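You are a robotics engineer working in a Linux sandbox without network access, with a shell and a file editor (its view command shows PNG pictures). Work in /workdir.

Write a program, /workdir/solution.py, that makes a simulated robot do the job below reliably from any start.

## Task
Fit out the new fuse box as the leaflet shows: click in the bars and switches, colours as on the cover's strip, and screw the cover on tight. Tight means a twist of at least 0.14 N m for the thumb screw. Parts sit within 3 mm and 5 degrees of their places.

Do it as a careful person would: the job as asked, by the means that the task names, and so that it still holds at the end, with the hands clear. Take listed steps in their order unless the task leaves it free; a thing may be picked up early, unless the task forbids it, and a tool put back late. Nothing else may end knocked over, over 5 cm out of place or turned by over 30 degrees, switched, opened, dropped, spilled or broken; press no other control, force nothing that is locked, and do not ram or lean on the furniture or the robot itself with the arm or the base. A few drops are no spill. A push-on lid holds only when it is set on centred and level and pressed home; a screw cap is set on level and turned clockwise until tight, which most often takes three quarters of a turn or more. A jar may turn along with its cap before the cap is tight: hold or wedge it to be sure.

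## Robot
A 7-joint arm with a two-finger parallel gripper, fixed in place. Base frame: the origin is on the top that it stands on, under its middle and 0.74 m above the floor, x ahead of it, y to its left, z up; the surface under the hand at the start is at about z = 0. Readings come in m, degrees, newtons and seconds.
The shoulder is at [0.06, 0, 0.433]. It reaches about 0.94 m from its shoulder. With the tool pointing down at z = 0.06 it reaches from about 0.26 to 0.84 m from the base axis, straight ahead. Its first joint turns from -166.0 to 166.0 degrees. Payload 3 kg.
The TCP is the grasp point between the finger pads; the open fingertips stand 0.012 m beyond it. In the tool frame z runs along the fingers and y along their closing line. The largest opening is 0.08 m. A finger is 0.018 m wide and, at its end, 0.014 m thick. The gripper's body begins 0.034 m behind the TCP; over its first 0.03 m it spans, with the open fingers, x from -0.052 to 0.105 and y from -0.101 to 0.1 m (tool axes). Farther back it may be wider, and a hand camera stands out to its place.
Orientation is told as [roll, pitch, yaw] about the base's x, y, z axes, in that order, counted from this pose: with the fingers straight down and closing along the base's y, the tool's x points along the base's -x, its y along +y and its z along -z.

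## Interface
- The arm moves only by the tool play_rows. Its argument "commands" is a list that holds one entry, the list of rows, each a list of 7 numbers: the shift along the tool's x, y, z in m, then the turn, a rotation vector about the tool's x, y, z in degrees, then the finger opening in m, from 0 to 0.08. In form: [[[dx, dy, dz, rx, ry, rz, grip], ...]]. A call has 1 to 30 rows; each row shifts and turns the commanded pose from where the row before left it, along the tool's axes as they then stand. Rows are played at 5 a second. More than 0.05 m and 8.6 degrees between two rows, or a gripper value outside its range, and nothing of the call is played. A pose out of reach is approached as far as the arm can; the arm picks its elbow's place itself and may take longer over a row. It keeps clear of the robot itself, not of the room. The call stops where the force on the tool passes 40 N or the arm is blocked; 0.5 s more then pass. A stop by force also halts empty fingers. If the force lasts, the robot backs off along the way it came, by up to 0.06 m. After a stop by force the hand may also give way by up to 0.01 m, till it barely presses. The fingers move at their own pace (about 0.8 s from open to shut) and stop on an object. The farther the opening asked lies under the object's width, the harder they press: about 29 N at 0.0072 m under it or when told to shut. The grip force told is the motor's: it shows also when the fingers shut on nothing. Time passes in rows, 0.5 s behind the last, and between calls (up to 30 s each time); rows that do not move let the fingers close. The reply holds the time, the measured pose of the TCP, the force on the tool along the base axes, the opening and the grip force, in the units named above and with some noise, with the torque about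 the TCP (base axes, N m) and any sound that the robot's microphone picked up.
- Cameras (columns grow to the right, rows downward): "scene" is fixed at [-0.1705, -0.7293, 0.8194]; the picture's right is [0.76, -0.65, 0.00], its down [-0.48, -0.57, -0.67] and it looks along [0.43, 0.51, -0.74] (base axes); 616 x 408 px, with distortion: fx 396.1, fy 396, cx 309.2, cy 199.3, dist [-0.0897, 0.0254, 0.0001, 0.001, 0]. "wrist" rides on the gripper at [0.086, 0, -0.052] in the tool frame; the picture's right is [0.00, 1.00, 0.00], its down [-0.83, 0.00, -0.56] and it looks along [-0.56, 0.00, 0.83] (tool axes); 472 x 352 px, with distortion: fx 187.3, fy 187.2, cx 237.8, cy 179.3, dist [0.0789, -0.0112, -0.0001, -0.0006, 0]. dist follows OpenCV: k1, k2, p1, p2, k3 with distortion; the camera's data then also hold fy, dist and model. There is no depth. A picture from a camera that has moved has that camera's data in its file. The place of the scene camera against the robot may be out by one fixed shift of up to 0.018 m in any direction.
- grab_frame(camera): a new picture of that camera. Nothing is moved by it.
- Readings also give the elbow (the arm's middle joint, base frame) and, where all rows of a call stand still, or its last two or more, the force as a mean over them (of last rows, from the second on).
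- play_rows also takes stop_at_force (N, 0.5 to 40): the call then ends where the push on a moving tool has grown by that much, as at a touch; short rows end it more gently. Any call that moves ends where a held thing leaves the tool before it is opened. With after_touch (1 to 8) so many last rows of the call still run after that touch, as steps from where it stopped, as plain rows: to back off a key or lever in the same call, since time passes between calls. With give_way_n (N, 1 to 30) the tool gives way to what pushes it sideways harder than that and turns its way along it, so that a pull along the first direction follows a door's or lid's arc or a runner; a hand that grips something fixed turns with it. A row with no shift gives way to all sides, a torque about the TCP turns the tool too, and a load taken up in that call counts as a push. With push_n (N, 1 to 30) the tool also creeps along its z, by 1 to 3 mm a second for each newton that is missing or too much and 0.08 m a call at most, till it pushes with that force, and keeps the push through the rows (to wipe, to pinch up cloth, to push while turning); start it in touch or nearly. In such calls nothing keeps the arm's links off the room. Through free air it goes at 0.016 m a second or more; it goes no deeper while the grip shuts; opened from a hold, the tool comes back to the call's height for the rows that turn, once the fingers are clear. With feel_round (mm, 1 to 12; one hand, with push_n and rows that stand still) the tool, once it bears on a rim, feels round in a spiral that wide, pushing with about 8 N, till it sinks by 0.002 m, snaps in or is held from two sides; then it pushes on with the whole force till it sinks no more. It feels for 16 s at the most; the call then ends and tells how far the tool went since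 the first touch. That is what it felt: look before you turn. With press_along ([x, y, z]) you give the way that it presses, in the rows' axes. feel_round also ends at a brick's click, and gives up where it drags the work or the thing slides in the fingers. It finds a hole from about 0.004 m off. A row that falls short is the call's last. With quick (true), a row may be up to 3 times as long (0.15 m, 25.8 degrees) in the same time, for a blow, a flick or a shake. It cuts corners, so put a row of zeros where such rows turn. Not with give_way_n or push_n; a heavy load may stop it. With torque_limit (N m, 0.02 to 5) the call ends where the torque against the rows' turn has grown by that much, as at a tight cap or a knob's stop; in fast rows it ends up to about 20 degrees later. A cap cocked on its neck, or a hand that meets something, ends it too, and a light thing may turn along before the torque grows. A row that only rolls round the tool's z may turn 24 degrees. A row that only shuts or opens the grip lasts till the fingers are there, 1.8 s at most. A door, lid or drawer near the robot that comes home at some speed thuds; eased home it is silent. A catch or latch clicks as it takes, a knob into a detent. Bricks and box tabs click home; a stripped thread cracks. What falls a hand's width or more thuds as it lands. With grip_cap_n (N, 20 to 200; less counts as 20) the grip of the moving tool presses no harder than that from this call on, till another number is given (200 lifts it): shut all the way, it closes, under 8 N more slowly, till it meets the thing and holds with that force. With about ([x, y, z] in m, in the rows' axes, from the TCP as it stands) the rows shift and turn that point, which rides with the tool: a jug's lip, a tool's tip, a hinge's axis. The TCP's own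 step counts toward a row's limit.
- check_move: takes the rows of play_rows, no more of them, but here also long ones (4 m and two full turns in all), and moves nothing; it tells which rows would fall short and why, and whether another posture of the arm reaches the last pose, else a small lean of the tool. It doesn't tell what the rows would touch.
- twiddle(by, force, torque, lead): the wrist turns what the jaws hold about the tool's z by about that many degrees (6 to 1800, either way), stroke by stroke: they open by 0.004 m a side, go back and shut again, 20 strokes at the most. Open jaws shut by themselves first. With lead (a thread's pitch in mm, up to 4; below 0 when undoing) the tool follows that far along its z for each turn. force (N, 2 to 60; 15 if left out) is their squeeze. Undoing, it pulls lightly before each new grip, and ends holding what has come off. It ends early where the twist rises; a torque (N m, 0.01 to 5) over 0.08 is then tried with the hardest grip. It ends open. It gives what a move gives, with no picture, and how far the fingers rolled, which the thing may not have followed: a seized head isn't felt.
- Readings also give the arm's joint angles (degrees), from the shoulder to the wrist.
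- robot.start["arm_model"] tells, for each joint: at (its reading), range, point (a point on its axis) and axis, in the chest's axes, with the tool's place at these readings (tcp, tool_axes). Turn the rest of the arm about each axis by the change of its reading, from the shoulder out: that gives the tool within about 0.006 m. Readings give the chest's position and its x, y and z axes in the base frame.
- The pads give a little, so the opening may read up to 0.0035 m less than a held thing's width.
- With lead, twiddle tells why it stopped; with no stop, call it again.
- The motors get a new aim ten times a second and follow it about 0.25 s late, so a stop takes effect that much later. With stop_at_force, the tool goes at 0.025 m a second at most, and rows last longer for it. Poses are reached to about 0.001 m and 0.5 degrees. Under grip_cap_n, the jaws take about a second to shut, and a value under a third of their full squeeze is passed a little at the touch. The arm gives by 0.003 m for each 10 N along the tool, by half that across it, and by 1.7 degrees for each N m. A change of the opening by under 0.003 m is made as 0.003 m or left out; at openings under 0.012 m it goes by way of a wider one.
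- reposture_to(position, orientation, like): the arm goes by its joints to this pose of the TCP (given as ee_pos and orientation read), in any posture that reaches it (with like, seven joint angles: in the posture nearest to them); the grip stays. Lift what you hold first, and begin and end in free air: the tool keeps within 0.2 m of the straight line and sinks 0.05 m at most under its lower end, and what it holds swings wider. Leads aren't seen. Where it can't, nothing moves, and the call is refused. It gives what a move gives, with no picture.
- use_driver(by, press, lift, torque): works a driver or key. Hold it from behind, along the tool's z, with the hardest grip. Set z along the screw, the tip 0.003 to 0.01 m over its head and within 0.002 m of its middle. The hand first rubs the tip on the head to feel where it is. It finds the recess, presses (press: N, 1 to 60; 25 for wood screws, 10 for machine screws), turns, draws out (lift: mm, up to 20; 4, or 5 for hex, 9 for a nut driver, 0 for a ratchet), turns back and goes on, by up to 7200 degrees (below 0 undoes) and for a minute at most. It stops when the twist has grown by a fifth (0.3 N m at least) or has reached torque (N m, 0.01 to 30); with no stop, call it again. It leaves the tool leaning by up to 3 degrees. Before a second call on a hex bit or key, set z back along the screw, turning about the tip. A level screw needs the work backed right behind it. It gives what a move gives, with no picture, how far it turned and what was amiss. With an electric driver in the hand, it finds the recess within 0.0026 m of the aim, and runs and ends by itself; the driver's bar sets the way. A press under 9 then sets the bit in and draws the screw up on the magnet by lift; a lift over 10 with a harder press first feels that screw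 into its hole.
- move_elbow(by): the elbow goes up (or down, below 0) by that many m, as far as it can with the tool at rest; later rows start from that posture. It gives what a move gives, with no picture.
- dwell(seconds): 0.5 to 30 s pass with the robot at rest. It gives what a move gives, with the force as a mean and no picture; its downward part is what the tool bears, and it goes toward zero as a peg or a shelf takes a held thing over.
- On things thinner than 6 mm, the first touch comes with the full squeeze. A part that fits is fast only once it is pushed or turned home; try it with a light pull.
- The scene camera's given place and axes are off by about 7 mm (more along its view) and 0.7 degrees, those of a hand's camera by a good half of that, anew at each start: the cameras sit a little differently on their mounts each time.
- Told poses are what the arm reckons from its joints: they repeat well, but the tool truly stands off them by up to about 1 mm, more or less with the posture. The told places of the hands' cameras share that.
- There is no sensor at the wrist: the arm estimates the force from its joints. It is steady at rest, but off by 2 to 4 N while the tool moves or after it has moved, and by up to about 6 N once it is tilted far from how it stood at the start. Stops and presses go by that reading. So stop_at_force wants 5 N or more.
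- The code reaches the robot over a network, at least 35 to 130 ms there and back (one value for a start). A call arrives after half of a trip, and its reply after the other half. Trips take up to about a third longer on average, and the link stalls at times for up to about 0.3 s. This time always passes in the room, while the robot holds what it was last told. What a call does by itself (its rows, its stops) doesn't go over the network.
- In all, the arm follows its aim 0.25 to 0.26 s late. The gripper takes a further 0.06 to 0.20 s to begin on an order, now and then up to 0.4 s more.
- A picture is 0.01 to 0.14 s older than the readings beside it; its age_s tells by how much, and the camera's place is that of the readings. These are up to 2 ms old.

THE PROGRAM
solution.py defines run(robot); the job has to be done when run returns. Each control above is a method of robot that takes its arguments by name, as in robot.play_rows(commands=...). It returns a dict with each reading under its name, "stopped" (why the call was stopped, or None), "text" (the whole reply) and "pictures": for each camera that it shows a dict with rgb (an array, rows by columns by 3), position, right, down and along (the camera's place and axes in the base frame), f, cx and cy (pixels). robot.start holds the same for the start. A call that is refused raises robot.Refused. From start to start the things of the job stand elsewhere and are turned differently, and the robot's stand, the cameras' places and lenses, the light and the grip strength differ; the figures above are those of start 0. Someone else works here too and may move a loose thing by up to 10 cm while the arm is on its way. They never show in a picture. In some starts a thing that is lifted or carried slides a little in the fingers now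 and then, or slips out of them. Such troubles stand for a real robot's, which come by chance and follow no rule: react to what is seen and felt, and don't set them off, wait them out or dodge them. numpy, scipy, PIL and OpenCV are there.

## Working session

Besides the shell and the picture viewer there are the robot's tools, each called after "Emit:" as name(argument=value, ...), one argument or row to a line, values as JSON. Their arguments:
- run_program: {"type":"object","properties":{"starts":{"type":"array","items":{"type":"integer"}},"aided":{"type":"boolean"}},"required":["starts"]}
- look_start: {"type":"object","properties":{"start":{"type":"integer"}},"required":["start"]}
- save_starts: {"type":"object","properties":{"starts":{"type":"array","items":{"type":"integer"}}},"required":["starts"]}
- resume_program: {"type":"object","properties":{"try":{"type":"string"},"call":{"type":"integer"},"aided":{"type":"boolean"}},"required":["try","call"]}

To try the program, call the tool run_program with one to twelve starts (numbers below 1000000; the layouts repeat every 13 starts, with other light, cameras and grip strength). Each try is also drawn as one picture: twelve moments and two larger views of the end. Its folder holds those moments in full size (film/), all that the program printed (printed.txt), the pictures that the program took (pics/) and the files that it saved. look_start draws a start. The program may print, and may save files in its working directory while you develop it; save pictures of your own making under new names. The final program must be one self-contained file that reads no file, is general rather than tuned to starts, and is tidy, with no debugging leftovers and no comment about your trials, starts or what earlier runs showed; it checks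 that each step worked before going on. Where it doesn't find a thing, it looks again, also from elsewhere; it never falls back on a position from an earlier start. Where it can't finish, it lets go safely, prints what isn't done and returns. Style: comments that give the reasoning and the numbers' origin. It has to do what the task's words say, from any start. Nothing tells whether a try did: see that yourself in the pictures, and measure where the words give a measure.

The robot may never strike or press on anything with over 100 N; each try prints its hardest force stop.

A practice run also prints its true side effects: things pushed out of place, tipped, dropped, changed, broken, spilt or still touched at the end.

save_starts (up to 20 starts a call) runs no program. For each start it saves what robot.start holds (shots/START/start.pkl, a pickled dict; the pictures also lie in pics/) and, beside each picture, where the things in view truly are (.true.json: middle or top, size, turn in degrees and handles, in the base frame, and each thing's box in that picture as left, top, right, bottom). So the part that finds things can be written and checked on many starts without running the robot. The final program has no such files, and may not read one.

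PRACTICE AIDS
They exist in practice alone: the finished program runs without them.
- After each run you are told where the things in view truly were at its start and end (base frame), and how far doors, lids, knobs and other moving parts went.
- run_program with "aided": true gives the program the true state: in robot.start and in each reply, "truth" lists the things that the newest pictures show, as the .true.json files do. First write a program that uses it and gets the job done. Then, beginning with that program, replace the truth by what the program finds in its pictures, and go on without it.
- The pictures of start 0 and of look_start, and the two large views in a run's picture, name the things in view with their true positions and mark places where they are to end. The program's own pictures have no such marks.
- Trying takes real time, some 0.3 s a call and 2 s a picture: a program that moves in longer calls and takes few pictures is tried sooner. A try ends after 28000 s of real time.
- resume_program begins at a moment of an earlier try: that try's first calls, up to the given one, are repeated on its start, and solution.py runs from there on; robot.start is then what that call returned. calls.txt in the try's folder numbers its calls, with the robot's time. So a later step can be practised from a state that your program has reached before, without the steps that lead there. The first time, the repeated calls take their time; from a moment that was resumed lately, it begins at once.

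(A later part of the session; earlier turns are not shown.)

```bash
cd /workdir; cat src/a_geom.py src/b_shapes.py
```

```text
import collections
import contextlib
import functools
import itertools
import math

import cv2
import numpy as np
from scipy.optimize import linear_sum_assignment
from scipy.spatial.transform import Rotation


# ------------------------------------------------------------------ poses (4 x 4, mm)

def shift(x=0.0, y=0.0, z=0.0):
    pose = np.eye(4)
    pose[:3, 3] = x, y, z
    return pose


def turn(x=0.0, y=0.0, z=0.0):
    """The turn by a rotation vector in degrees."""
    pose = np.eye(4)
    pose[:3, :3] = cv2.Rodrigues(np.radians([x, y, z]).astype(float))[0]
    return pose


def upright(x, y, yaw, z=0.0):
    return shift(x, y, z) @ turn(z=yaw)


def inverse(pose):
    back = np.eye(4)
    back[:3, :3] = pose[:3, :3].T
    back[:3, 3] = -pose[:3, 3] @ pose[:3, :3]
    return back


def carry(pose, points):
    return np.asarray(points, float) @ pose[:3, :3].T + pose[:3, 3]


def twist(pose):
    """A pose as six numbers: its shift, then its rotation vector in degrees."""
    return np.r_[pose[:3, 3], Rotation.from_matrix(pose[:3, :3]).as_rotvec(degrees=True)]


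def untwist(six):
    return shift(*six[:3]) @ turn(*six[3:])


def apart(a, b):
    """Distance (mm) and angle (degrees) between two poses."""
    six = twist(inverse(a) @ b)
    return np.linalg.norm(six[:3]), np.linalg.norm(six[3:])


def blend(a, b, share):
    return a @ untwist(twist(inverse(a) @ b) * share)


def yaw_of(pose):
    return math.degrees(math.atan2(pose[1, 0], pose[0, 0]))


def wrap(angle, middle=0.0):
    return (angle - middle + 180) % 360 - 180 + middle


def unit(vectors):
    return vectors / np.maximum(np.linalg.norm(vectors, axis=-1, keepdims=True), 1e-9)


# ------------------------------------------------------------------ shapes

# Rough colours (red, green, blue as shares of white). They only say which way
# the colour changes across an edge.
TONES = dict(white=(1, 1, 1), dark=(.22, .21, .21), steel=(.85, .86, .88), grey=(.36, .35, .36),
             wood=(.85, .68, .47), board=(.55, .4, .24), brass=(.68, .52, .2), copper=(.5, .3, .2),
             table=(.54, .42, .33), paint=(.5, .42, .58), red=(.95, .35, .33), purple=(.62, .45, .8),
             blue=(.33, .48, .78), green=(.33, .6, .33), yellow=(.98, .85, .35), orange=(.98, .65, .38),
             black=(.3, .3, .3))
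EDGE_STEP = 2.0


def block(x0, x1, y0, y1, z0, z1, tone):
    x0, x1, y0, y1 = *sorted((x0, x1)), *sorted((y0, y1))
    return np.array([(x0, y0), (x1, y0), (x1, y1), (x0, y1)], float), z0, z1, tone


def rod(x, y, radius, z0, z1, tone, sides=12):
    angles = np.arange(sides) * 2 * math.pi / sides
    radius *= 2 / (1 + math.cos(math.pi / sides))
    return np.c_[x + radius * np.cos(angles), y + radius * np.sin(angles)], z0, z1, tone


def label(x0, x1, y0, y1, z, tone):
    return block(x0, x1, y0, y1, z - .1, z + .1, tone)


class Shape:
    """A union of upright convex prisms, kept as bounding planes and as points along the edges.

    The first prism's tone is the one that the shape is known by."""

    def __init__(self, prisms):
        self.prisms, self.tone = prisms, prisms[0][3]
        planes, self.first, self.corners, tones, edges = [], [], [], [], []
        for outline, z0, z1, tone in prisms:
            self.first.append(len(planes))
            self.corners.append(np.array([(*corner, z) for corner in outline for z in (z0, z1)]))
            planes += [(0, 0, 1, z1), (0, 0, -1, -z0)]
            for a, b in zip(outline, np.roll(outline, -1, 0)):
                normal = unit(np.array([b[1] - a[1], a[0] - b[0]]))
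                planes.append((*normal, 0, normal @ a))
                edges.append(((*a, z1), (*b, z1)))
                if z1 - z0 > 1:
                    edges += [((*a, z0), (*b, z0)), ((*a, z0), (*a, z1))]
            tones += [TONES[tone]] * (len(outline) + 2)
        planes = np.array(planes, np.float32)
        self.normals, self.offsets, self.tones = planes[:, :3], planes[:, 3], np.array(tones)
        self.owner = np.searchsorted(self.first, np.arange(len(planes)), 'right') - 1
        points, tangents, ranks = [], [], []
        for a, b in np.array(edges, float):
            count = max(1, round(np.linalg.norm(b - a) / EDGE_STEP))
            points.append(a + np.outer((np.arange(count) + .5) / count, b - a))
            tangents.append(np.tile(unit(b - a), (count, 1)))
            ranks.append(np.arange(count) - count // 2)
        self.points, self.tangents, self.ranks = map(np.concatenate, (points, tangents, ranks))
        self.low, self.high = self.points.min(0), self.points.max(0)
        self.middle = (self.low + self.high) / 2
        self.radius = np.linalg.norm(self.high - self.middle)
        self.vertices = np.concatenate(self.corners)

    def joined(self, other, pose):
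        """This shape with another standing upright in it."""
        return Shape(self.prisms + [(outline @ pose[:2, :2].T + pose[:2, 3], z0 + pose[2, 3], z1 + pose[2, 3], tone)
                                    for outline, z0, z1, tone in other.prisms])

    def near(self, points, margin):
        return ((points > self.low - margin) & (points < self.high + margin)).all(1)

    def distance(self, points):
        """How far each point lies outside (negative inside); a little short at corners."""
        heights = points.astype(np.float32) @ self.normals.T - self.offsets
        return np.maximum.reduceat(heights, self.first, 1).min(1)

    def trace(self, origin, rays):
        """Where rays from one point first meet the shape: distance (inf for none) and plane."""
        slope = rays.astype(np.float32) @ self.normals.T
        slope[abs(slope) < 1e-7] = 1e-7
        at = (self.offsets - self.normals @ origin.astype(np.float32)) / slope
        entries = np.where(slope < 0, at, -np.inf)
        enter = np.maximum.reduceat(entries, self.first, 1)
        leave = np.minimum.reduceat(np.where(slope > 0, at, np.inf), self.first, 1)
        enter[(enter >= leave) | (enter <= 0)] = np.inf
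        prism = enter.argmin(1)
        plane = np.where(self.owner == prism[:, None], entries, -np.inf).argmax(1)
        return enter.min(1), plane


class Thing:
    """A shape at a pose in the base frame."""

    def __init__(self, name, shape, pose):
        self.name, self.shape, self.pose = name, shape, pose
        self.colours, self.lost, self.fresh, self.doubtful = [], False, False, False

    def at(self, pose):
        return Thing(self.name, self.shape, pose)

    @property
    def middle(self):
        return carry(self.pose, self.shape.middle)

    @property
    def bounds(self):
        vertices = carry(self.pose, self.shape.vertices)
        return vertices.min(0), vertices.max(0)


def gap(a, b, enough=30.0):
    """Clearance between two things, counted up to enough.

    Convex bodies overlap only if an edge of one enters the other."""
    (low_a, high_a), (low_b, high_b) = a.bounds, b.bounds
    if max((low_a - high_b).max(), (low_b - high_a).max()) > enough:
        return enough
    least = enough
    for one, other in ((a, b), (b, a)):
        points = carry(inverse(other.pose) @ one.pose, one.shape.points)
        points = points[other.shape.near(points, enough)]
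        if len(points):
            least = min(least, float(other.shape.distance(points).min()))
    return least


def overlap(a, b):
    """Whether two things would fill the same space, with the inner halves of their prisms."""
    return any(other.shape.distance(carry(inverse(other.pose) @ one.pose, np.concatenate(
        [np.r_[(corners + corners.mean(0)) / 2, [corners.mean(0)]] for corners in one.shape.corners]))).min() < -1.5
        for one, other in ((a, b), (b, a))) or gap(a, b, 1) < -3


def room(things, others, enough=30.0):
    return min((gap(thing, other, enough) for thing in things for other in others), default=enough)


def lowest(things):
    return min(thing.bounds[0][2] for thing in things)


# The kit's sizes in mm, measured in pictures of it. Every part has its origin under its middle.
# In the box and the cover x runs along the rail and +y is the side of the earth and neutral bars.
MODULE = 18
FLOOR, CLIP_TOP, RIM, POST_TOP, POST_X = 17.5, 22.5, 45.0, 76.0, 133.0
ON_RAIL = 30.5
BAR_SEATS = {'neutral bar': (60, 60, 40, 'blue'), 'earth bar': (-60, 60, 40, 'green'),
             'busbar': (-18, -34, 81, 'orange')}


def box_shape():
    parts = [block(-147.3, 147.3, -82.3, 82.3, 13, FLOOR, 'white'), block(-167.1, 167.1, -99.5, 99.5, 0, 13, 'board'),
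             block(-108.7, 108.7, -17.6, 17.6, 34.4, 35.2, 'steel'), block(-108.7, 108.7, -12, 12, FLOOR, 34.4, 'steel')]
    for side in (-1, 1):
        parts += [block(-150, 150, side * 82.3, side * 84.9, 13, RIM, 'white'),
                  block(side * 147.3, side * 150, -82.3, 82.3, 13, RIM, 'white'),
                  block(side * 108.7, side * 115.6, -19.7, 19.7, 29, 48.8, 'steel'),
                  rod(side * POST_X, 0, 8, FLOOR, 62, 'white'), rod(side * POST_X, 0, 7.8, 62, POST_TOP, 'brass'),
                  rod(side * POST_X, 0, 2.5, POST_TOP - .1, POST_TOP + .1, 'dark', 8)]
    for x, y, half, tone in BAR_SEATS.values():
        length, width = (25, 5) if half < 50 else (30, 4.5)
        parts.append(label(x - length, x + length, y - width, y + width, FLOOR, tone))
        for end in (-1, 1):
            inner, outer = x + end * (half + .6), x + end * (half + 3.2)
            parts.append(block(inner, outer, y - 9.2, y + 9.2, FLOOR, CLIP_TOP, 'white'))
            parts += [block(inner - end * 7, inner, y + side * 6.6, y + side * 9.2, FLOOR, CLIP_TOP, 'white') for side in (-1, 1)]
    return Shape(parts)


@functools.cache
def breaker_shape(modules, tone='paint'):
    half = modules * MODULE / 2 - .15
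    parts = [block(-half, half, -26, 41, 5.7, 44, 'white'), block(-half, half, -41, -26, 11.3, 44, 'white'),
             block(-half, half, -26, -18, 0, 5.7, 'white'), block(-half, half, 18, 41, 0, 5.7, 'white'),
             block(-half, half, -22.5, 22.5, 44, 62, 'white'),
             label(1.2 - half, half - 1.2, 1.5, 20.9, 62, tone), label(2.4 - half, half - 2.4, -17.9, -2.2, 62, 'dark'),
             block(3 - half, half - 3, -17, -10.2, 62, 69.5, tone)]
    for x in (np.arange(modules) - (modules - 1) / 2) * MODULE:
        parts += [rod(x, y, 3.7, 43.9, 44.1, 'grey', 8) for y in (-32, 32)]
    return Shape(parts)


def bar_shape(tone):
    return Shape([block(-40, 40, -6, 6, 0, 20, tone), block(-37, 37, -4, 4, 20, 29, 'brass')])


def busbar_shape():
    pins = [block(k * MODULE - 2, k * MODULE + 2, -.6, .6, 11, 23, 'copper') for k in range(-4, 5)]
    return Shape([block(-81, 81, -6, 6, 0, 11, 'grey')] + pins)


COVER_TOP, HANDLE_Y, STRIP_Y = 33.3, -46.0, 33.2


def cover_shape():
    under = COVER_TOP - 2
    parts = [block(-50, 50, HANDLE_Y - 5, HANDLE_Y + 5, COVER_TOP, 49, 'white'),
             label(-107.3, 107.3, STRIP_Y - 3.9, STRIP_Y + 3.9, COVER_TOP, 'paint'),
             label(-45, 45, 62.5, 73.7, COVER_TOP, 'yellow')]
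    for side in (-1, 1):
        parts += [block(-150, 150, side * 23.4, side * 85, under, COVER_TOP, 'white'),
                  block(side * 109, side * 150, -23.4, 23.4, under, COVER_TOP, 'white'),
                  block(-150, 150, side * 82.5, side * 85, 0, under, 'white'),
                  block(side * 147.5, side * 150, -82.5, 82.5, 0, under, 'white'),
                  rod(side * POST_X, 0, 3.3, COVER_TOP - .1, COVER_TOP + .1, 'dark', 8)]
    return Shape(parts)


def rack_shape():
    return Shape([block(-45, 45, -22, 22, 0, 22, 'wood')])


def leaflet_shape():
    return Shape([block(-210, 210, 3, 305, -3, 0, 'white')])


def screw_shape():
    return Shape([rod(0, 0, 10.7, 19, 29, 'dark', 16), rod(0, 0, 2.5, 0, 19, 'steel', 8)])


@functools.cache
def finger_shape(opening, extra=0.0):
    """Both fingers in the tool frame: pads 18 x 14 up to 12 beyond the TCP, thicker behind them, then their slide."""
    parts = [block(-32, 32, -101, 101, -45, -34, 'dark')]
    for side in (-1, 1):
        for z0, z1, thick in ((-8, 12 + extra, 14), (-15, -8, 20), (-34, -15, 27)):
            parts.append(block(-9 - extra, 9 + extra, side * (opening / 2 - extra), side * (opening / 2 + thick + extra),
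                               z0, z1, 'dark'))
    return Shape(parts)


# The hand's body within the bounds that the robot's description gives, its camera, and the wrist.
PALM = Shape([block(-32, 32, -101, 101, -110, -34, 'white'), block(-52, 105, -28, 28, -110, -34, 'dark'),
              rod(0, 0, 65, -330, -110, 'white', 8)])


# The plate that the arm stands on overhangs the table; behind it stands a mast.
STAND = Thing('stand', Shape([block(-210, 140, -130, 230, 70, 100, 'dark'), rod(0, 0, 110, 0, 70, 'steel'),
                              rod(60, 0, 75, 100, 400, 'white'), rod(-170, 180, 30, 100, 900, 'dark')]), np.eye(4))
```

```bash
cd /workdir; cat src/d_arm.py src/e_bench.py
```

```text
# ------------------------------------------------------------------ the arm

FINGERS_DOWN = turn(y=180)
SHOULDER = np.array([60.0, 0.0, 433.0])


class Trouble(Exception):
    """A step did not work as planned."""


def tool_pose(x, y, z, yaw, lean=0.0):
    """Fingers down, turned by yaw; a lean above 0 swings the camera's side of the hand up."""
    return upright(x, y, yaw, z) @ turn(y=lean) @ FINGERS_DOWN


def to_polar(pose):
    """A tool pose as seen from the first joint: azimuth, radius, height, tilt (2 numbers), spin.

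    The spin is about the last joint's angle, negated, which runs from -119 to 209 degrees."""
    x, y, z = pose[:3, 3] - SHOULDER * (1, 1, 0)
    azimuth = math.degrees(math.atan2(y, x))
    local = turn(z=-azimuth) @ pose @ FINGERS_DOWN
    axis = np.cross((0, 0, 1), local[:3, 2])
    tilt = unit(axis) * math.degrees(math.atan2(np.linalg.norm(axis), local[2, 2]))
    return np.array([azimuth, math.hypot(x, y), z, tilt[0], tilt[1], wrap(yaw_of(turn(*-tilt) @ local), 45)])


def from_polar(polar):
    azimuth, radius, z, tilt_x, tilt_y, spin = polar
    return (shift(*SHOULDER[:2]) @ turn(z=azimuth) @ shift(radius, 0, z) @ turn(tilt_x, tilt_y)
            @ turn(z=spin) @ FINGERS_DOWN)


def ease(pose):
    """How far inside the arm's reach a tool pose lies (about mm; below 0: outside).

    In the arm's model the wrist's centre lies 207 behind the TCP and 88 to the shoulder's side,
    and the elbow's range keeps it between 170 and 712 from the shoulder."""
    wrist = carry(pose, (0, 0, -206.8)) - SHOULDER
    along = wrist @ pose[:3, 2]
    span = math.hypot(along, math.sqrt(max(wrist @ wrist - along ** 2, 0)) - 88.3)
    spin = to_polar(pose)[5]
    return min(span - 172, 2 * (710 - span), 2 * (spin + 105), 2 * (195 - spin))


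def straight(start, goal, step=45.0):
    distance, angle = apart(start, goal)
    count = max(1, math.ceil(distance / step), math.ceil(angle / 8))
    return [blend(start, goal, k / count) for k in range(1, count + 1)]


def arc(start, goal):
    """Poses from start to goal round the first joint, within the limits of a row (50 mm, 8.6 degrees)."""
    a, b = to_polar(start), to_polar(goal)
    for count in itertools.count(max(1, math.ceil(apart(start, goal)[1] / 8.3))):
        poses = [from_polar(a + (b - a) * k / count) for k in range(1, count)] + [goal]
        if (np.max([apart(p, q) for p, q in zip([start] + poses, poses)], 0) < (47, 8.3)).all():
            return poses


class Arm:
    """The robot's controls in terms of absolute tool poses in mm."""

    def __init__(self, robot):
        self.robot = robot
        self.read(robot.start)
        self.aim, self.grip = self.pose, self.width

    def read(self, reply):
        self.reply = reply
        self.pose = shift(*np.array(reply['ee_pos']) * 1000)
        self.pose[:3, :3] = Rotation.from_euler('xyz', reply['orientation'], degrees=True).as_matrix()
        self.pose = self.pose @ FINGERS_DOWN
        self.width = reply['width'] * 1000
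        self.heard = str(reply.get('heard') or '')

    def rows(self, poses, start):
        steps = [twist(inverse(a) @ b) for a, b in zip([start] + poses, poses)]
        return [[*(float(v) for v in np.round(step[:3] / 1000, 6)),
                 *(float(v) for v in np.where(abs(step[3:]) > 1e-4, step[3:], 0)), self.grip / 1000] for step in steps]

    def play(self, poses, **options):
        """Go through the poses; tells whether the last one was reached."""
        heard = ''
        for first in range(0, len(poses), 30):
            part = poses[first:first + 30]
            self.read(self.robot.play_rows(commands=[self.rows(part, self.aim)], **options))
            self.heard = heard = heard + self.heard
            distance, angle = apart(part[-1], self.pose)
            if self.reply['stopped'] or distance > 4 or angle > 3:
                self.aim = self.pose
                return False
            # Rows count from the commanded pose, on which the arm lands with some scatter,
            # so a reading corrects the reckoned aim only in part.
            self.aim = blend(part[-1], self.pose, .25)
        return True

    def can(self, poses):
        picked = poses[::-math.ceil(len(poses) / 30)][::-1]
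        return 'fall short' not in self.robot.check_move(commands=[self.rows(picked, self.aim)])['text']

    def go(self, goal, step=45.0, **options):
        return self.play(straight(self.aim, goal, step), **options)

    def settle(self, goal):
        """The arm lands some 0.3 mm off, differently each time; go again until it is nearer than that."""
        for _ in range(4):
            if np.linalg.norm((self.pose - goal)[:2, 3]) < .3:
                break
            self.go(goal)

    def press(self, force, rows=8, **options):
        """Creep straight down until the tool pushes with this force."""
        down = [float(v) for v in -self.aim[2, :3].round(4)]
        self.play([self.aim] * rows, push_n=force, press_along=down, **options)
        self.aim = self.pose

    @property
    def twisted(self):
        """How far the upper arm and the forearm are rolled; with the elbow on top, neither is."""
        return max(abs(self.reply['joint angles'][k]) for k in (2, 4))

    def untwist(self, pose):
        """Go to a pose by the joints, into the posture with the elbow on top."""
        azimuth, *_, spin = to_polar(pose)
        angles = Rotation.from_matrix((pose @ FINGERS_DOWN)[:3, :3]).as_euler('xyz', degrees=True)
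        self.read(self.robot.reposture_to(position=[float(v) for v in pose[:3, 3] / 1000], orientation=[float(v) for v in angles],
                                          like=[float(azimuth), -10, 0, 145, 0, 45, -float(spin)]))
        self.aim = self.pose

    def twiddle(self, **options):
        self.read(self.robot.twiddle(**options))
        self.aim, self.grip = self.pose, self.width

    def open(self, opening):
        self.grip = float(opening)
        self.play([self.aim])


# ------------------------------------------------------------------ what lies on the bench

NARROW, WIDE, SCREW, RACK = 'breaker', 'wide switch', 'thumb screw', 'screw rack'
# The leaflet's list of parts: colour and width in modules of each switch.
SWITCHES = [('red', 2), ('purple', 2), ('green', 1), ('yellow', 1), ('orange', 1), *[('black', 1)] * 2, *[('blue', 1)] * 3]
# One model for each kind of thing, as it stands at the start, and how many the kit has.
MODELS = {model.name: model for model in (
    Thing('box', box_shape(), np.eye(4)), Thing('cover', cover_shape(), np.eye(4)),
    Thing('leaflet', leaflet_shape(), turn(x=60)), Thing(RACK, rack_shape(), np.eye(4)),
    Thing('neutral bar', bar_shape('blue'), np.eye(4)), Thing('earth bar', bar_shape('green'), np.eye(4)),
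    Thing('busbar', busbar_shape(), np.eye(4)), Thing(WIDE, breaker_shape(2), np.eye(4)),
    Thing(NARROW, breaker_shape(1), np.eye(4)), Thing(SCREW, screw_shape(), np.eye(4)))}
KIT = {**dict.fromkeys(MODELS, 1), WIDE: 2, NARROW: 8, SCREW: 0}
RACK_HOLES = [shift(x, 0, 8) for x in (-25, 25)]


def evidence(share, count):
    """Above 1 for a real thing; clutter matches up to half of a model's edges."""
    return (share - .46) * math.sqrt(min(count, 100))


def in_view(thing, photos, others):
    """The share of a thing (of the leaflet: of its lower half) that at least one of the photos has a free view of."""
    points = carry(thing.pose, thing.shape.points[::7])
    points, seen = points[points[:, 2] < 140], False
    for photo in photos:
        rays = points - photo.pose[:3, 3]
        depth = render(photo.pose[:3, 3], unit(rays), others)[0]
        seen |= photo.inside(photo.project(points), 12) & (depth > np.linalg.norm(rays, axis=1))
    return seen.mean()


def candidates(model, photos, others, centre, reach, most=6):
    """Things like the model that the photos show round centre, each with the evidence for it."""
    found, eye = [], photos[0].eye
    finder, fix = Finder(model, photos, others), eye.fix
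    coarse = round(finder.cell * 1.3)
    # One long edge, such as the table's, fits any model whose other edges are out of view.
    poses = [pose for _, pose in finder.search(centre, reach)
             if np.linalg.norm((pose[:3, 3] - SHOULDER)[:2]) < 920 and in_view(model.at(pose), photos, others) > .65]
    for pose in poses[:most]:
        if finder.cell > 5:
            pose = max(finder.peaks(pose[:2, 3], 40), key=lambda peak: peak[0], default=(0, pose))[1]
        for flip in (0, 180) if len(finder.yaws) < 36 else (0,):
            thing = model.at(pose @ turn(z=flip))
            (share,), (count,) = fit([thing], photos, others, radii=(coarse, .7 * coarse, 4, 3, 2, 2), calibrate=not eye.calibrated)
            if evidence(share, count) > 1 and not any(overlap(thing, other) for other in others) and in_view(thing, photos, others) > .6:
                colours = colours_of(thing, model.shape.tone, photos, others)
                # A nearly whole outline counts even where shade or print spoils the colour.
                if evidence(share, count) > 4 or colours and np.median(affinity(np.concatenate(colours), model.shape.tone)) > .3:
                    found.append((evidence(share, count), thing))
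            eye.fix = fix
    return sorted(found, key=lambda pair: -pair[0])


class Bench:
    """The loose things that have been found, kept up to date from wrist photos.

    A part that has been fitted becomes part of the box's shape."""

    def __init__(self):
        self.things, self.wanted = [], dict(KIT)

    def named(self, *names):
        return [thing for thing in self.things if thing.name in names]

    @property
    def box(self):
        return self.named('box')[0]

    @property
    def tall(self):
        """What reaches into the height of travel."""
        return [STAND] + self.named('leaflet') + [bar for bar in self.named('busbar') if abs(bar.pose[2, 0]) > .9]

    def but(self, *things):
        return [STAND] + [thing for thing in self.things if thing not in things and not thing.lost]

    def missing(self, names=KIT):
        return [name for name in names if len(self.named(name)) < self.wanted[name]]

    def discover(self, names, photos, centre=(400, 0), reach=700):
        """Add what the photos show of the kinds still missing, the surest first."""
        found = [pair for name in self.missing(names) for pair in candidates(
            MODELS[name], photos, self.but(), centre, reach, 4 + 5 * (self.wanted[name] - len(self.named(name))))]
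        for strength, thing in sorted(found, key=lambda pair: -pair[0]):
            if self.missing([thing.name]) and not any(overlap(thing, other) for other in self.but()):
                thing.doubtful = strength < 2.5
                # A bar looks the same from both ends; as it is laid out, it points the way that the box does.
                if thing.name in BAR_SEATS and thing.pose[:3, 0] @ self.box.pose[:3, 0] < 0:
                    thing.pose = thing.pose @ turn(z=180)
                self.things.append(thing)
                self.note_colour(thing, photos)
                if thing.colours:
                    self.refresh(thing, photos)

    def note_colour(self, thing, photos):
        """A switch's model takes on the colour seen; with a wrong one its two ends would be confused."""
        if thing.name in (NARROW, WIDE):
            modules = 1 + (thing.name == WIDE)
            thing.colours += colours_of(MODELS[thing.name].at(thing.pose), 'paint', photos, self.but(thing))
            if thing.colours:
                thing.shape = breaker_shape(modules, min((colour for colour, width in SWITCHES if width == modules),
                                                         key=lambda colour: hue_cost(thing.colours, colour)))

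    def refresh(self, thing, photos):
        """Fit a thing anew. True if it is seen, False if it is gone, None if the photos can't tell."""
        others, tries, starts = self.but(thing), [], [np.eye(4)]
        if thing.name in (NARROW, WIDE) and thing.pose[2, 2] > .9:
            starts.append(turn(z=180))
        elif thing.name in ('box', 'cover'):
            # Their long edges fit just as well when they have moved lengthwise.
            starts += [shift(x) for x in (-9, 9, -18, 18)]
        for start in starts:
            moved = thing.at(thing.pose @ start)
            (share,), (count,) = fit([moved], photos, others, (5, 5, .02, .02, .02, 4), (8, 5, 3, 2, 2))
            tries.append((share, count, moved.pose))
            if share > .8 and len(starts) > 2:
                break
        share, count, pose = max(tries, key=lambda one: one[0])
        # Where a thing is expected, less will do than in a search.
        if evidence(share + .15, count) > 1:
            thing.pose = pose
            self.note_colour(thing, photos)
            return True
        return False if count > 30 and share < .33 else None

    def join(self, thing, pose):
        self.things.remove(thing)
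        self.wanted[thing.name] -= 1
        self.box.shape = self.box.shape.joined(thing.shape, pose)


class Table:
    """Where a thing may be set down: among the things that stand on the table, and on like wood near them."""
    CELL = 10

    def __init__(self, things, photos):
        self.grid = square_grid((350, 0), 80, self.CELL, 0)
        feet = np.concatenate([carry(thing.pose, thing.shape.vertices) for thing in things])
        among = cv2.fillConvexPoly(np.zeros(self.grid.shape[:2], np.uint8), cv2.convexHull(self.cells(feet[feet[:, 2] < 20])), 1)
        views, votes = np.zeros((2, *among.shape))
        hues = [shade(photo.sample(photo.project(self.grid), cv2.blur(photo.image, (3, 3))))[..., 1:] for photo in photos]
        seen = [photo.inside(photo.project(self.grid)) & (photo.sample(photo.project(self.grid), photo.free_of([STAND, *things])) > .9)
                for photo in photos]
        wood = np.median(np.concatenate([hue[mask & (among > 0)] for hue, mask in zip(hues, seen)]), 0)
        for hue, mask in zip(hues, seen):
            views += mask
            votes += mask & (np.linalg.norm(hue - wood, axis=-1) < .5 * np.linalg.norm(wood))
        bare = cv2.medianBlur(np.uint8((votes > .6 * views) | among), 5) & cv2.dilate(among, np.ones((41, 41)))
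        for thing in things:
            if thing.name == 'leaflet':
                # It stands at the back, where a wall may be near.
                bare[(self.grid - thing.pose[:3, 3]) @ unit(thing.pose[:3, 1] * (1, 1, 0)) > 60] = 0
        self.mask = cv2.erode(bare, np.ones((3, 3)))

    def cells(self, points):
        return np.round((points[:, :2] - self.grid[0, 0, :2]) / self.CELL).astype(np.int32).clip(0, len(self.grid) - 1)

    def bears(self, thing):
        """Whether the middle two thirds of the thing lie over the table."""
        columns, rows = self.cells(thing.middle + (carry(thing.pose, thing.shape.vertices) - thing.middle) * .7).T
        return self.mask[rows, columns].all()


def read_strip(cover, photos, others):
    """The switches' colours and places along the rail, as the cover's strip shows them."""
    colours = [colour for colour, modules in SWITCHES for _ in range(modules)]
    places = (np.arange(len(colours)) - (len(colours) - 1) / 2) * MODULE
    costs = []
    for x in places:
        patch = Thing('patch', Shape([label(x - 6.5, x + 6.5, STRIP_Y - 2.5, STRIP_Y + 2.5, COVER_TOP, 'paint')]), cover.pose)
        samples = colours_of(patch, 'paint', photos, others)
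        if not samples:
            return None
        costs.append([hue_cost(samples, colour) for colour in colours])
    order = [colours[k] for k in linear_sum_assignment(costs)[1]]
    slots = []
    while order:
        colour, modules = order[0], dict(SWITCHES)[order[0]]
        if order[:modules] != [colour] * modules:
            return None
        slots.append((colour, modules, places[:modules].mean()))
        order, places = order[modules:], places[modules:]
    return slots
```

```bash
cd /workdir; cat src/f_plan.py
```

```text
# ------------------------------------------------------------------ planning

# The tool's pose in the thing's frame, the thing's width there, and the opening to come with.
# A light part turns square to the jaws as they shut, so they may come askew: by so much, in the tool's frame.
Grip = collections.namedtuple('Grip', 'pose width opening skew', defaults=[np.eye(4)])
# The toggles of fitted switches and the stand's plate reach up to 100.
CLEAR_Z = 108.0
BARS = ('neutral bar', 'earth bar')

# How each part is held to be fitted: TCP, width, and the opening at which it is let go in the box.
# A switch is held by its nose, a little to its free side, so that the fingers pass the last one's nose.
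# The busbar's body lies too near the rail for a finger, so it is held by its middle pin.
FITTING = {**dict.fromkeys((NARROW, WIDE), ((-2.5, 0, 58), 45, 54)), **dict.fromkeys(BARS, ((0, 0, 24), 12, 15)),
           'busbar': ((0, 0, 29), 1.2, 5), 'cover': ((0, HANDLE_Y, 47), 10, 15), SCREW: ((0, 0, 32), 21.4, 28)}
# All pairs of faces by which a thing can be moved: their middle, the axis that they face along, their distance.
PINCHES = {
    **{name: [(0, 0, 56, 'y', 45), (0, 33, 22, 'z', 44)] + [(0, y, z, 'x', width) for y, z in ((0, 50), (0, 30), (-25, 28), (25, 28))]
       for name, width in ((NARROW, 17.7), (WIDE, 35.7))},
    **dict.fromkeys(BARS, [pinch for x in (0, -32, 32) for pinch in ((x, 0, 10, 'y', 12), (x, 0, 14.5, 'z', 29))] + [(0, 0, 33, 'x', 74)]),
    'busbar': [pinch for x in (0, -36, 36, -72, 72) for pinch in ((x, 0, 10, 'y', 12), (x, 0, 11.5, 'z', 23))]
    + [(x, 0, 23, 'y', 1.2) for x in range(-54, 55, MODULE)],
    SCREW: [(0, 0, 24, 'y', 21.4)],
    'cover': [(x, HANDLE_Y, 43, 'y', 10) for x in (0, -35, 35)] + [(x, 54.2, 28, 'y', 61.6) for x in (0, -70, 70)]
    + [(x, y, 28, 'x', 41) for x in (-129.5, 129.5) for y in (-11, 11)],
    'box': [(x, y, 38, 'y', 3) for x in range(-120, 121, 30) for y in (-83.5, 83.5)]
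    + [(x, 0, 69, axis, 15.6) for x in (-POST_X, POST_X) for axis in 'xy']}
# How a part can come to rest, besides standing.
TUMBLES = {**dict.fromkeys((NARROW, WIDE, *BAR_SEATS), [turn(y=90), turn(y=-90), turn(x=90), turn(x=-90)]),
           SCREW: [turn(y=66), turn(y=90), turn(y=180)]}


def hand(tool, opening):
    return [Thing('fingers', finger_shape(round(opening)), tool), Thing('palm', PALM, tool)]


def fitting_grips(thing):
    point, width, least = FITTING[thing.name]
    return [Grip(tool_pose(*point, yaw), width, opening) for yaw in range(0, 360, 30 if thing.name == SCREW else 180)
            for opening in (width + 16, least)]


def pinches(thing, steepest=35):
    """All grips from above, leaning about the closing line by up to so many degrees."""
    closing = dict(x=turn(z=90), y=np.eye(4), z=turn(x=90))
    grips = [Grip(shift(*point) @ closing[axis] @ turn(y=lean) @ FINGERS_DOWN @ turn(z=flip), width, min(width + 14, 80))
             for *point, axis, width in PINCHES[thing.name] for lean in range(-180, 180, 5) for flip in (0, 180)]
    return [grip for grip in grips if -(thing.pose @ grip.pose)[2, 2] > math.cos(math.radians(steepest))
            and abs((thing.pose @ grip.pose)[2, 1]) < .45]


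def skewed(thing, grips):
    """The grips with the jaws turned 20 degrees about the vertical, or tipped by 12."""
    for grip in grips:
        up = (thing.pose @ grip.pose)[2, :3]
        for skew in (20 * up, -20 * up, *np.cross((12 * up, -12 * up), (0, 1, 0))):
            yield grip._replace(skew=turn(*skew), opening=min(grip.opening + 8, 80))


def backed_off(thing, grips, *postures):
    """The grips, each moved along the fingers, or up, as far as the thing itself and the table require."""
    for grip in grips:
        down = -(thing.pose @ grip.pose)[2, :3]
        for back, up in ((0, 0), (4, 0), (0, 4), (8, 0), (0, 8), (12, 0), (0, 11)):
            offset = shift(*-down * up) @ shift(z=-back)
            tools = [thing.pose @ grip.pose @ grip.skew @ offset] + [one.pose @ grip.pose @ offset for one in postures]
            if all(lowest(hand(tool, grip.opening)) > 1.5 for tool in tools) and room(hand(tools[0], grip.opening), [thing], 3) > 1.5:
                yield grip._replace(pose=grip.pose @ offset, skew=inverse(offset) @ grip.skew @ offset)
                break


def raised(tool, opening, load=None):
    """The tool's pose lifted until hand and load (given in the tool's frame) clear all that lies on the bench."""
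    parts = hand(tool, opening) + ([load.at(tool @ load.pose)] if load else [])
    return shift(z=max(0, CLEAR_Z - lowest(parts))) @ tool


def above(thing, tool, opening):
    """The same for the empty hand over a thing that may stand taller."""
    return shift(z=max(0, thing.bounds[1][2] + 8 - CLEAR_Z)) @ raised(tool, opening)


def leeway(thing, grip, others, lifted=True):
    """With how much to spare (about mm, up to 20) the hand gets down to this grip and up again."""
    tool, load = thing.pose @ grip.pose @ grip.skew, thing.at(inverse(grip.pose)) if lifted else None
    top = raised(tool, grip.opening, load)
    spare = min(ease(tool), ease(top), 20)
    if spare > 0:
        fingers, palm = hand(tool, grip.opening)
        # The arm keeps its hand some 25 mm from its own stand.
        spare = min(spare, 4 * room([fingers], others, 5), 10 * lowest([fingers, palm]), 2 * (room([palm], others, 12) - 2),
                    gap(palm, STAND, 45) - 25)
    if spare > 0 and lifted:
        overhanging = [other for other in others if other.name in ('stand', 'leaflet')]
        spare = min(spare, 2 * room([thing.at(shift(z=z) @ thing.pose) for z in (0, 50, 100)], overhanging, 12) - 4)
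    return spare


def seat_leeway(thing, grip, seat, tall):
    """The same at the thing's seat; a screw may go in at any turn."""
    turns = (yaw_of(grip.pose @ FINGERS_DOWN) + flip for flip in (0, 180)) if thing.name == SCREW else (0,)
    return max(leeway(thing.at(seat @ turn(z=-yaw)), grip, tall) for yaw in turns)


def direct_grips(thing, seat, others, tall):
    """The grips that both take a part from where it lies and fit it, the roomiest first, each with its leeway."""
    rated = [(leeway(thing, grip, others), grip) for grip in fitting_grips(thing) if thing.pose[2, 2] > .96]
    rated = [(min(spare, 10 + seat_leeway(thing, grip, seat, tall)), grip) for spare, grip in rated if spare > 3]
    return sorted((pair for pair in rated if pair[0] > 3), key=lambda pair: -pair[0] - ease(thing.pose @ pair[1].pose) / 1000
                  - pair[1].opening / 10)


def route(start, goal, opening, load, tall):
    """Poses from start up, across and down to goal, clear of the stand and the leaflet; None if there are none."""
    first, last = raised(start, opening, load), raised(goal, opening, load)
    ends = to_polar(first), to_polar(last)
    least_ease = min(0, ease(first) - 1)

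    def clear(tool):
        parts = hand(tool, opening) + ([load.at(tool @ load.pose)] if load else [])
        return ease(tool) > least_ease and lowest(parts) > CLEAR_Z - 4 and room(parts, tall, 6) > 4

    # Near the base the wrist is almost straight, so that a spin would roll the forearm; it is made farther out.
    inner = 420 if abs(ends[0][5] - ends[1][5]) > 25 else 0
    for rise, radii in itertools.product((0, 50, 130, 200), ((inner, 720), (420, 420), (360, 360), (300, 300))):
        out, over = (from_polar([end[0], np.clip(end[1], *radii), max(first[2, 3], last[2, 3]) + rise, *end[3:]]) for end in ends)
        across = arc(first, out) + arc(out, over) + arc(over, last)
        if all(map(clear, across)):
            # Repeated poses keep the lagging arm from cutting the corners.
            return straight(start, first) + [first] + across + [last] + straight(last, goal)
    return None


def resting(model, tumble):
    """The model tumbled over, with its middle above the origin and its lowest point on the table."""
    tumbled = model.at(tumble)
    return model.at(shift(*-tumbled.middle[:2], -tumbled.bounds[0][2]) @ tumble)


def settled(thing):
    """The thing as it would come to rest from its present slant."""
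    up = thing.pose[2, :3]
    rest = max([np.eye(4), *TUMBLES.get(thing.name, ())], key=lambda tumble: tumble[2, :3] @ up)
    return resting(thing, turn(z=yaw_of(thing.pose @ inverse(rest))) @ rest)


def free_spots(posture, near, yaws, others, table):
    """A resting thing moved to places on the table with room round it, the nearest first."""
    points = square_grid(near, 22, 30, 0).reshape(-1, 3)[:, :2]
    for point in points[np.argsort(np.linalg.norm(points - near[:2], axis=1))]:
        if 330 < np.linalg.norm(point - SHOULDER[:2]) < 720:
            for yaw in yaws:
                placed = posture.at(upright(*point, yaw) @ posture.pose)
                if table.bears(placed) and room([placed], others, 16) > 15:
                    yield placed


def carrying_grips(thing, posture, others, askew=False):
    """Grips that take a part from where it lies and can leave it in this posture, the best first."""
    def lean(grip):
        return max((one.pose @ grip.pose)[2, 2] for one in (thing, posture))

    def awkwardness(spare, grip):
        # A part held far from its middle tends to swing.
        return 40 * lean(grip) - spare + np.linalg.norm(grip.pose[:3, 3] - thing.shape.middle) / 5

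    grips = [grip for grip in pinches(thing, 52) if lean(grip) < -.6]
    rated = [(leeway(thing, grip, others), grip) for grip in backed_off(thing, skewed(thing, grips) if askew else grips, posture)]
    return [grip for spare, grip in sorted(rated, key=lambda pair: awkwardness(*pair)) if spare > 2]


def carries(thing, seat, others, keep_out, table, tall):
    """Ways to carry a part to a free spot from which it can be fitted: grips, and the part as set down.

    The hand can roll a fallen part by a quarter turn, and only about its closing line. Where that doesn't
    stand it up, it is first rolled on to another face or, failing that, moved to where it can be rolled."""
    def fits(placed):
        return any(spare > 14 for spare, _ in direct_grips(placed, seat, later, tall))

    def rolls(placed, postures):
        return any(ease(placed.pose @ grip.pose) > 80 for posture in postures for grip in carrying_grips(placed, posture, others))

    later, standing = others + list(keep_out), thing.at(np.eye(4))
    aims, yaws = [(standing, fits)], (0, 30, -30, 60, -60, 90)
    if thing.pose[2, 2] < .9:
        rests = [resting(thing, tumble) for tumble in TUMBLES[thing.name] if tumble[2, :3] @ thing.pose[2, :3] < .9]
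        aims += [(rest, lambda placed: rolls(placed, [standing])) for rest in rests]
        aims.append((resting(thing, thing.pose), lambda placed: rolls(placed, [standing, *rests])))
        yaws += (180, 135, -135, -90)
    for askew, (posture, suits) in itertools.product((False, True), aims):
        grips = carrying_grips(thing, posture, others, askew)[:12]
        spots = free_spots(posture, thing.middle, yaw_of(seat) + np.array(yaws), later, table)
        ways = (([grip for grip in grips if leeway(placed, grip._replace(skew=np.eye(4)), others) > 5], placed)
                for placed in itertools.islice(spots, 1500 if grips else 0))
        # A few ways, not next in line, in case the arm refuses the first.
        yield from itertools.islice((way for way in ways if way[0] and suits(way[1])), 0, 15, 7)


def sweep(thing, legs):
    """The thing at steps along a slide."""
    ends = np.cumsum(legs, 0)
    return [thing.at(shift(*end - leg * share) @ thing.pose) for leg, end in zip(legs, ends) for share in (.75, .5, .25, 0)]


def drag_grips(thing, leg, others):
    """Grips to slide a thing by. A pull through its middle, from the leading side, doesn't turn it."""
    def awkwardness(grip):
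        tool = thing.pose @ grip.pose
        lever = tool[:3, 3] - thing.middle
        return abs(np.cross(lever, unit(leg))[2]) - .3 * lever @ unit(leg) + 100 * (1 + tool[2, 2]) - min(ease(tool), 60) / 4

    for grip in backed_off(thing, sorted(pinches(thing), key=awkwardness)):
        if all(leeway(moved, grip, others, False) > 2 for moved in (thing, *sweep(thing, [leg])[::-2])):
            yield grip


def slides(thing, merit, fixed, loose, table):
    """Ways to slide a large thing over the table, the best first: one or two legs, and the parts in their way."""
    step = 20 * thing.pose[:3, :2] * [[1], [1], [0]]
    # Keep 25 mm from what has to stay and 12 mm from other parts, or at least come no nearer.
    margins = {other: min(25 if other in fixed else 12, gap(thing, other) - 1) for other in fixed + loose}

    @functools.cache
    def meets(cell):
        moved = thing.at(shift(*step @ cell) @ thing.pose)
        return {other for other, margin in margins.items() if gap(moved, other, margin + 1) < margin}

    ways = []
    for goal in itertools.product(range(-11, 12), repeat=2):
        moved = thing.at(shift(*step @ goal) @ thing.pose)
        if table.bears(moved) and meets(goal).isdisjoint(fixed) and (worth := merit(moved.pose)) > 0:
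            for via in {(0, 0), (goal[0], 0), (0, goal[1])}:
                cells = np.r_[np.linspace((0, 0), via, 12), np.linspace(via, goal, 12)].round().astype(int)
                met = set().union(*(meets(tuple(cell)) for cell in cells))
                legs = [step @ leg for leg in (via, np.subtract(goal, via)) if np.any(leg)]
                if legs and met.isdisjoint(fixed):
                    bother = sum(6 if other.name in (NARROW, WIDE) else 2 for other in met)
                    ways.append((worth - bother - sum(2 + .03 * np.linalg.norm(leg) for leg in legs), legs, met))
    for _, legs, met in sorted(ways, key=lambda way: -way[0])[:25]:
        starts = [thing, sweep(thing, legs)[3]]
        if all(next(drag_grips(start, leg, [o for o in fixed + loose if o not in met]), None) for start, leg in zip(starts, legs)):
            yield legs, sorted(met, key=lambda other: -other.shape.radius)


def bar_seat(name):
    return shift(*BAR_SEATS[name][:2], FLOOR)


# The places in the box that bound all the work on it.
KEY_SEATS = [*((name, bar_seat(name)) for name in BAR_SEATS), *((NARROW, shift(x, 0, ON_RAIL)) for x in (0, -99, 99)),
             ('cover', shift(z=RIM)), *((SCREW, shift(x, 0, POST_TOP)) for x in (-POST_X, POST_X))]


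def usual_seat(thing):
    return next(seat for name, seat in KEY_SEATS if name == thing.name.replace(WIDE, NARROW))


def box_merit(pose, tall):
    """How well the arm reaches all over a box at this pose, from the height of travel as well."""
    worst = 25
    for name, seat in KEY_SEATS:
        point, _, opening = FITTING[name]
        tool = max((pose @ seat @ tool_pose(*point, yaw) for yaw in (0, 180)), key=ease)
        worst = min(worst, ease(tool), ease(shift(z=CLEAR_Z - seat[2, 3]) @ tool))
        if worst > 0:
            worst = min(worst, 4 * (room(hand(tool, opening), tall, 14) - 4))
    return worst
```

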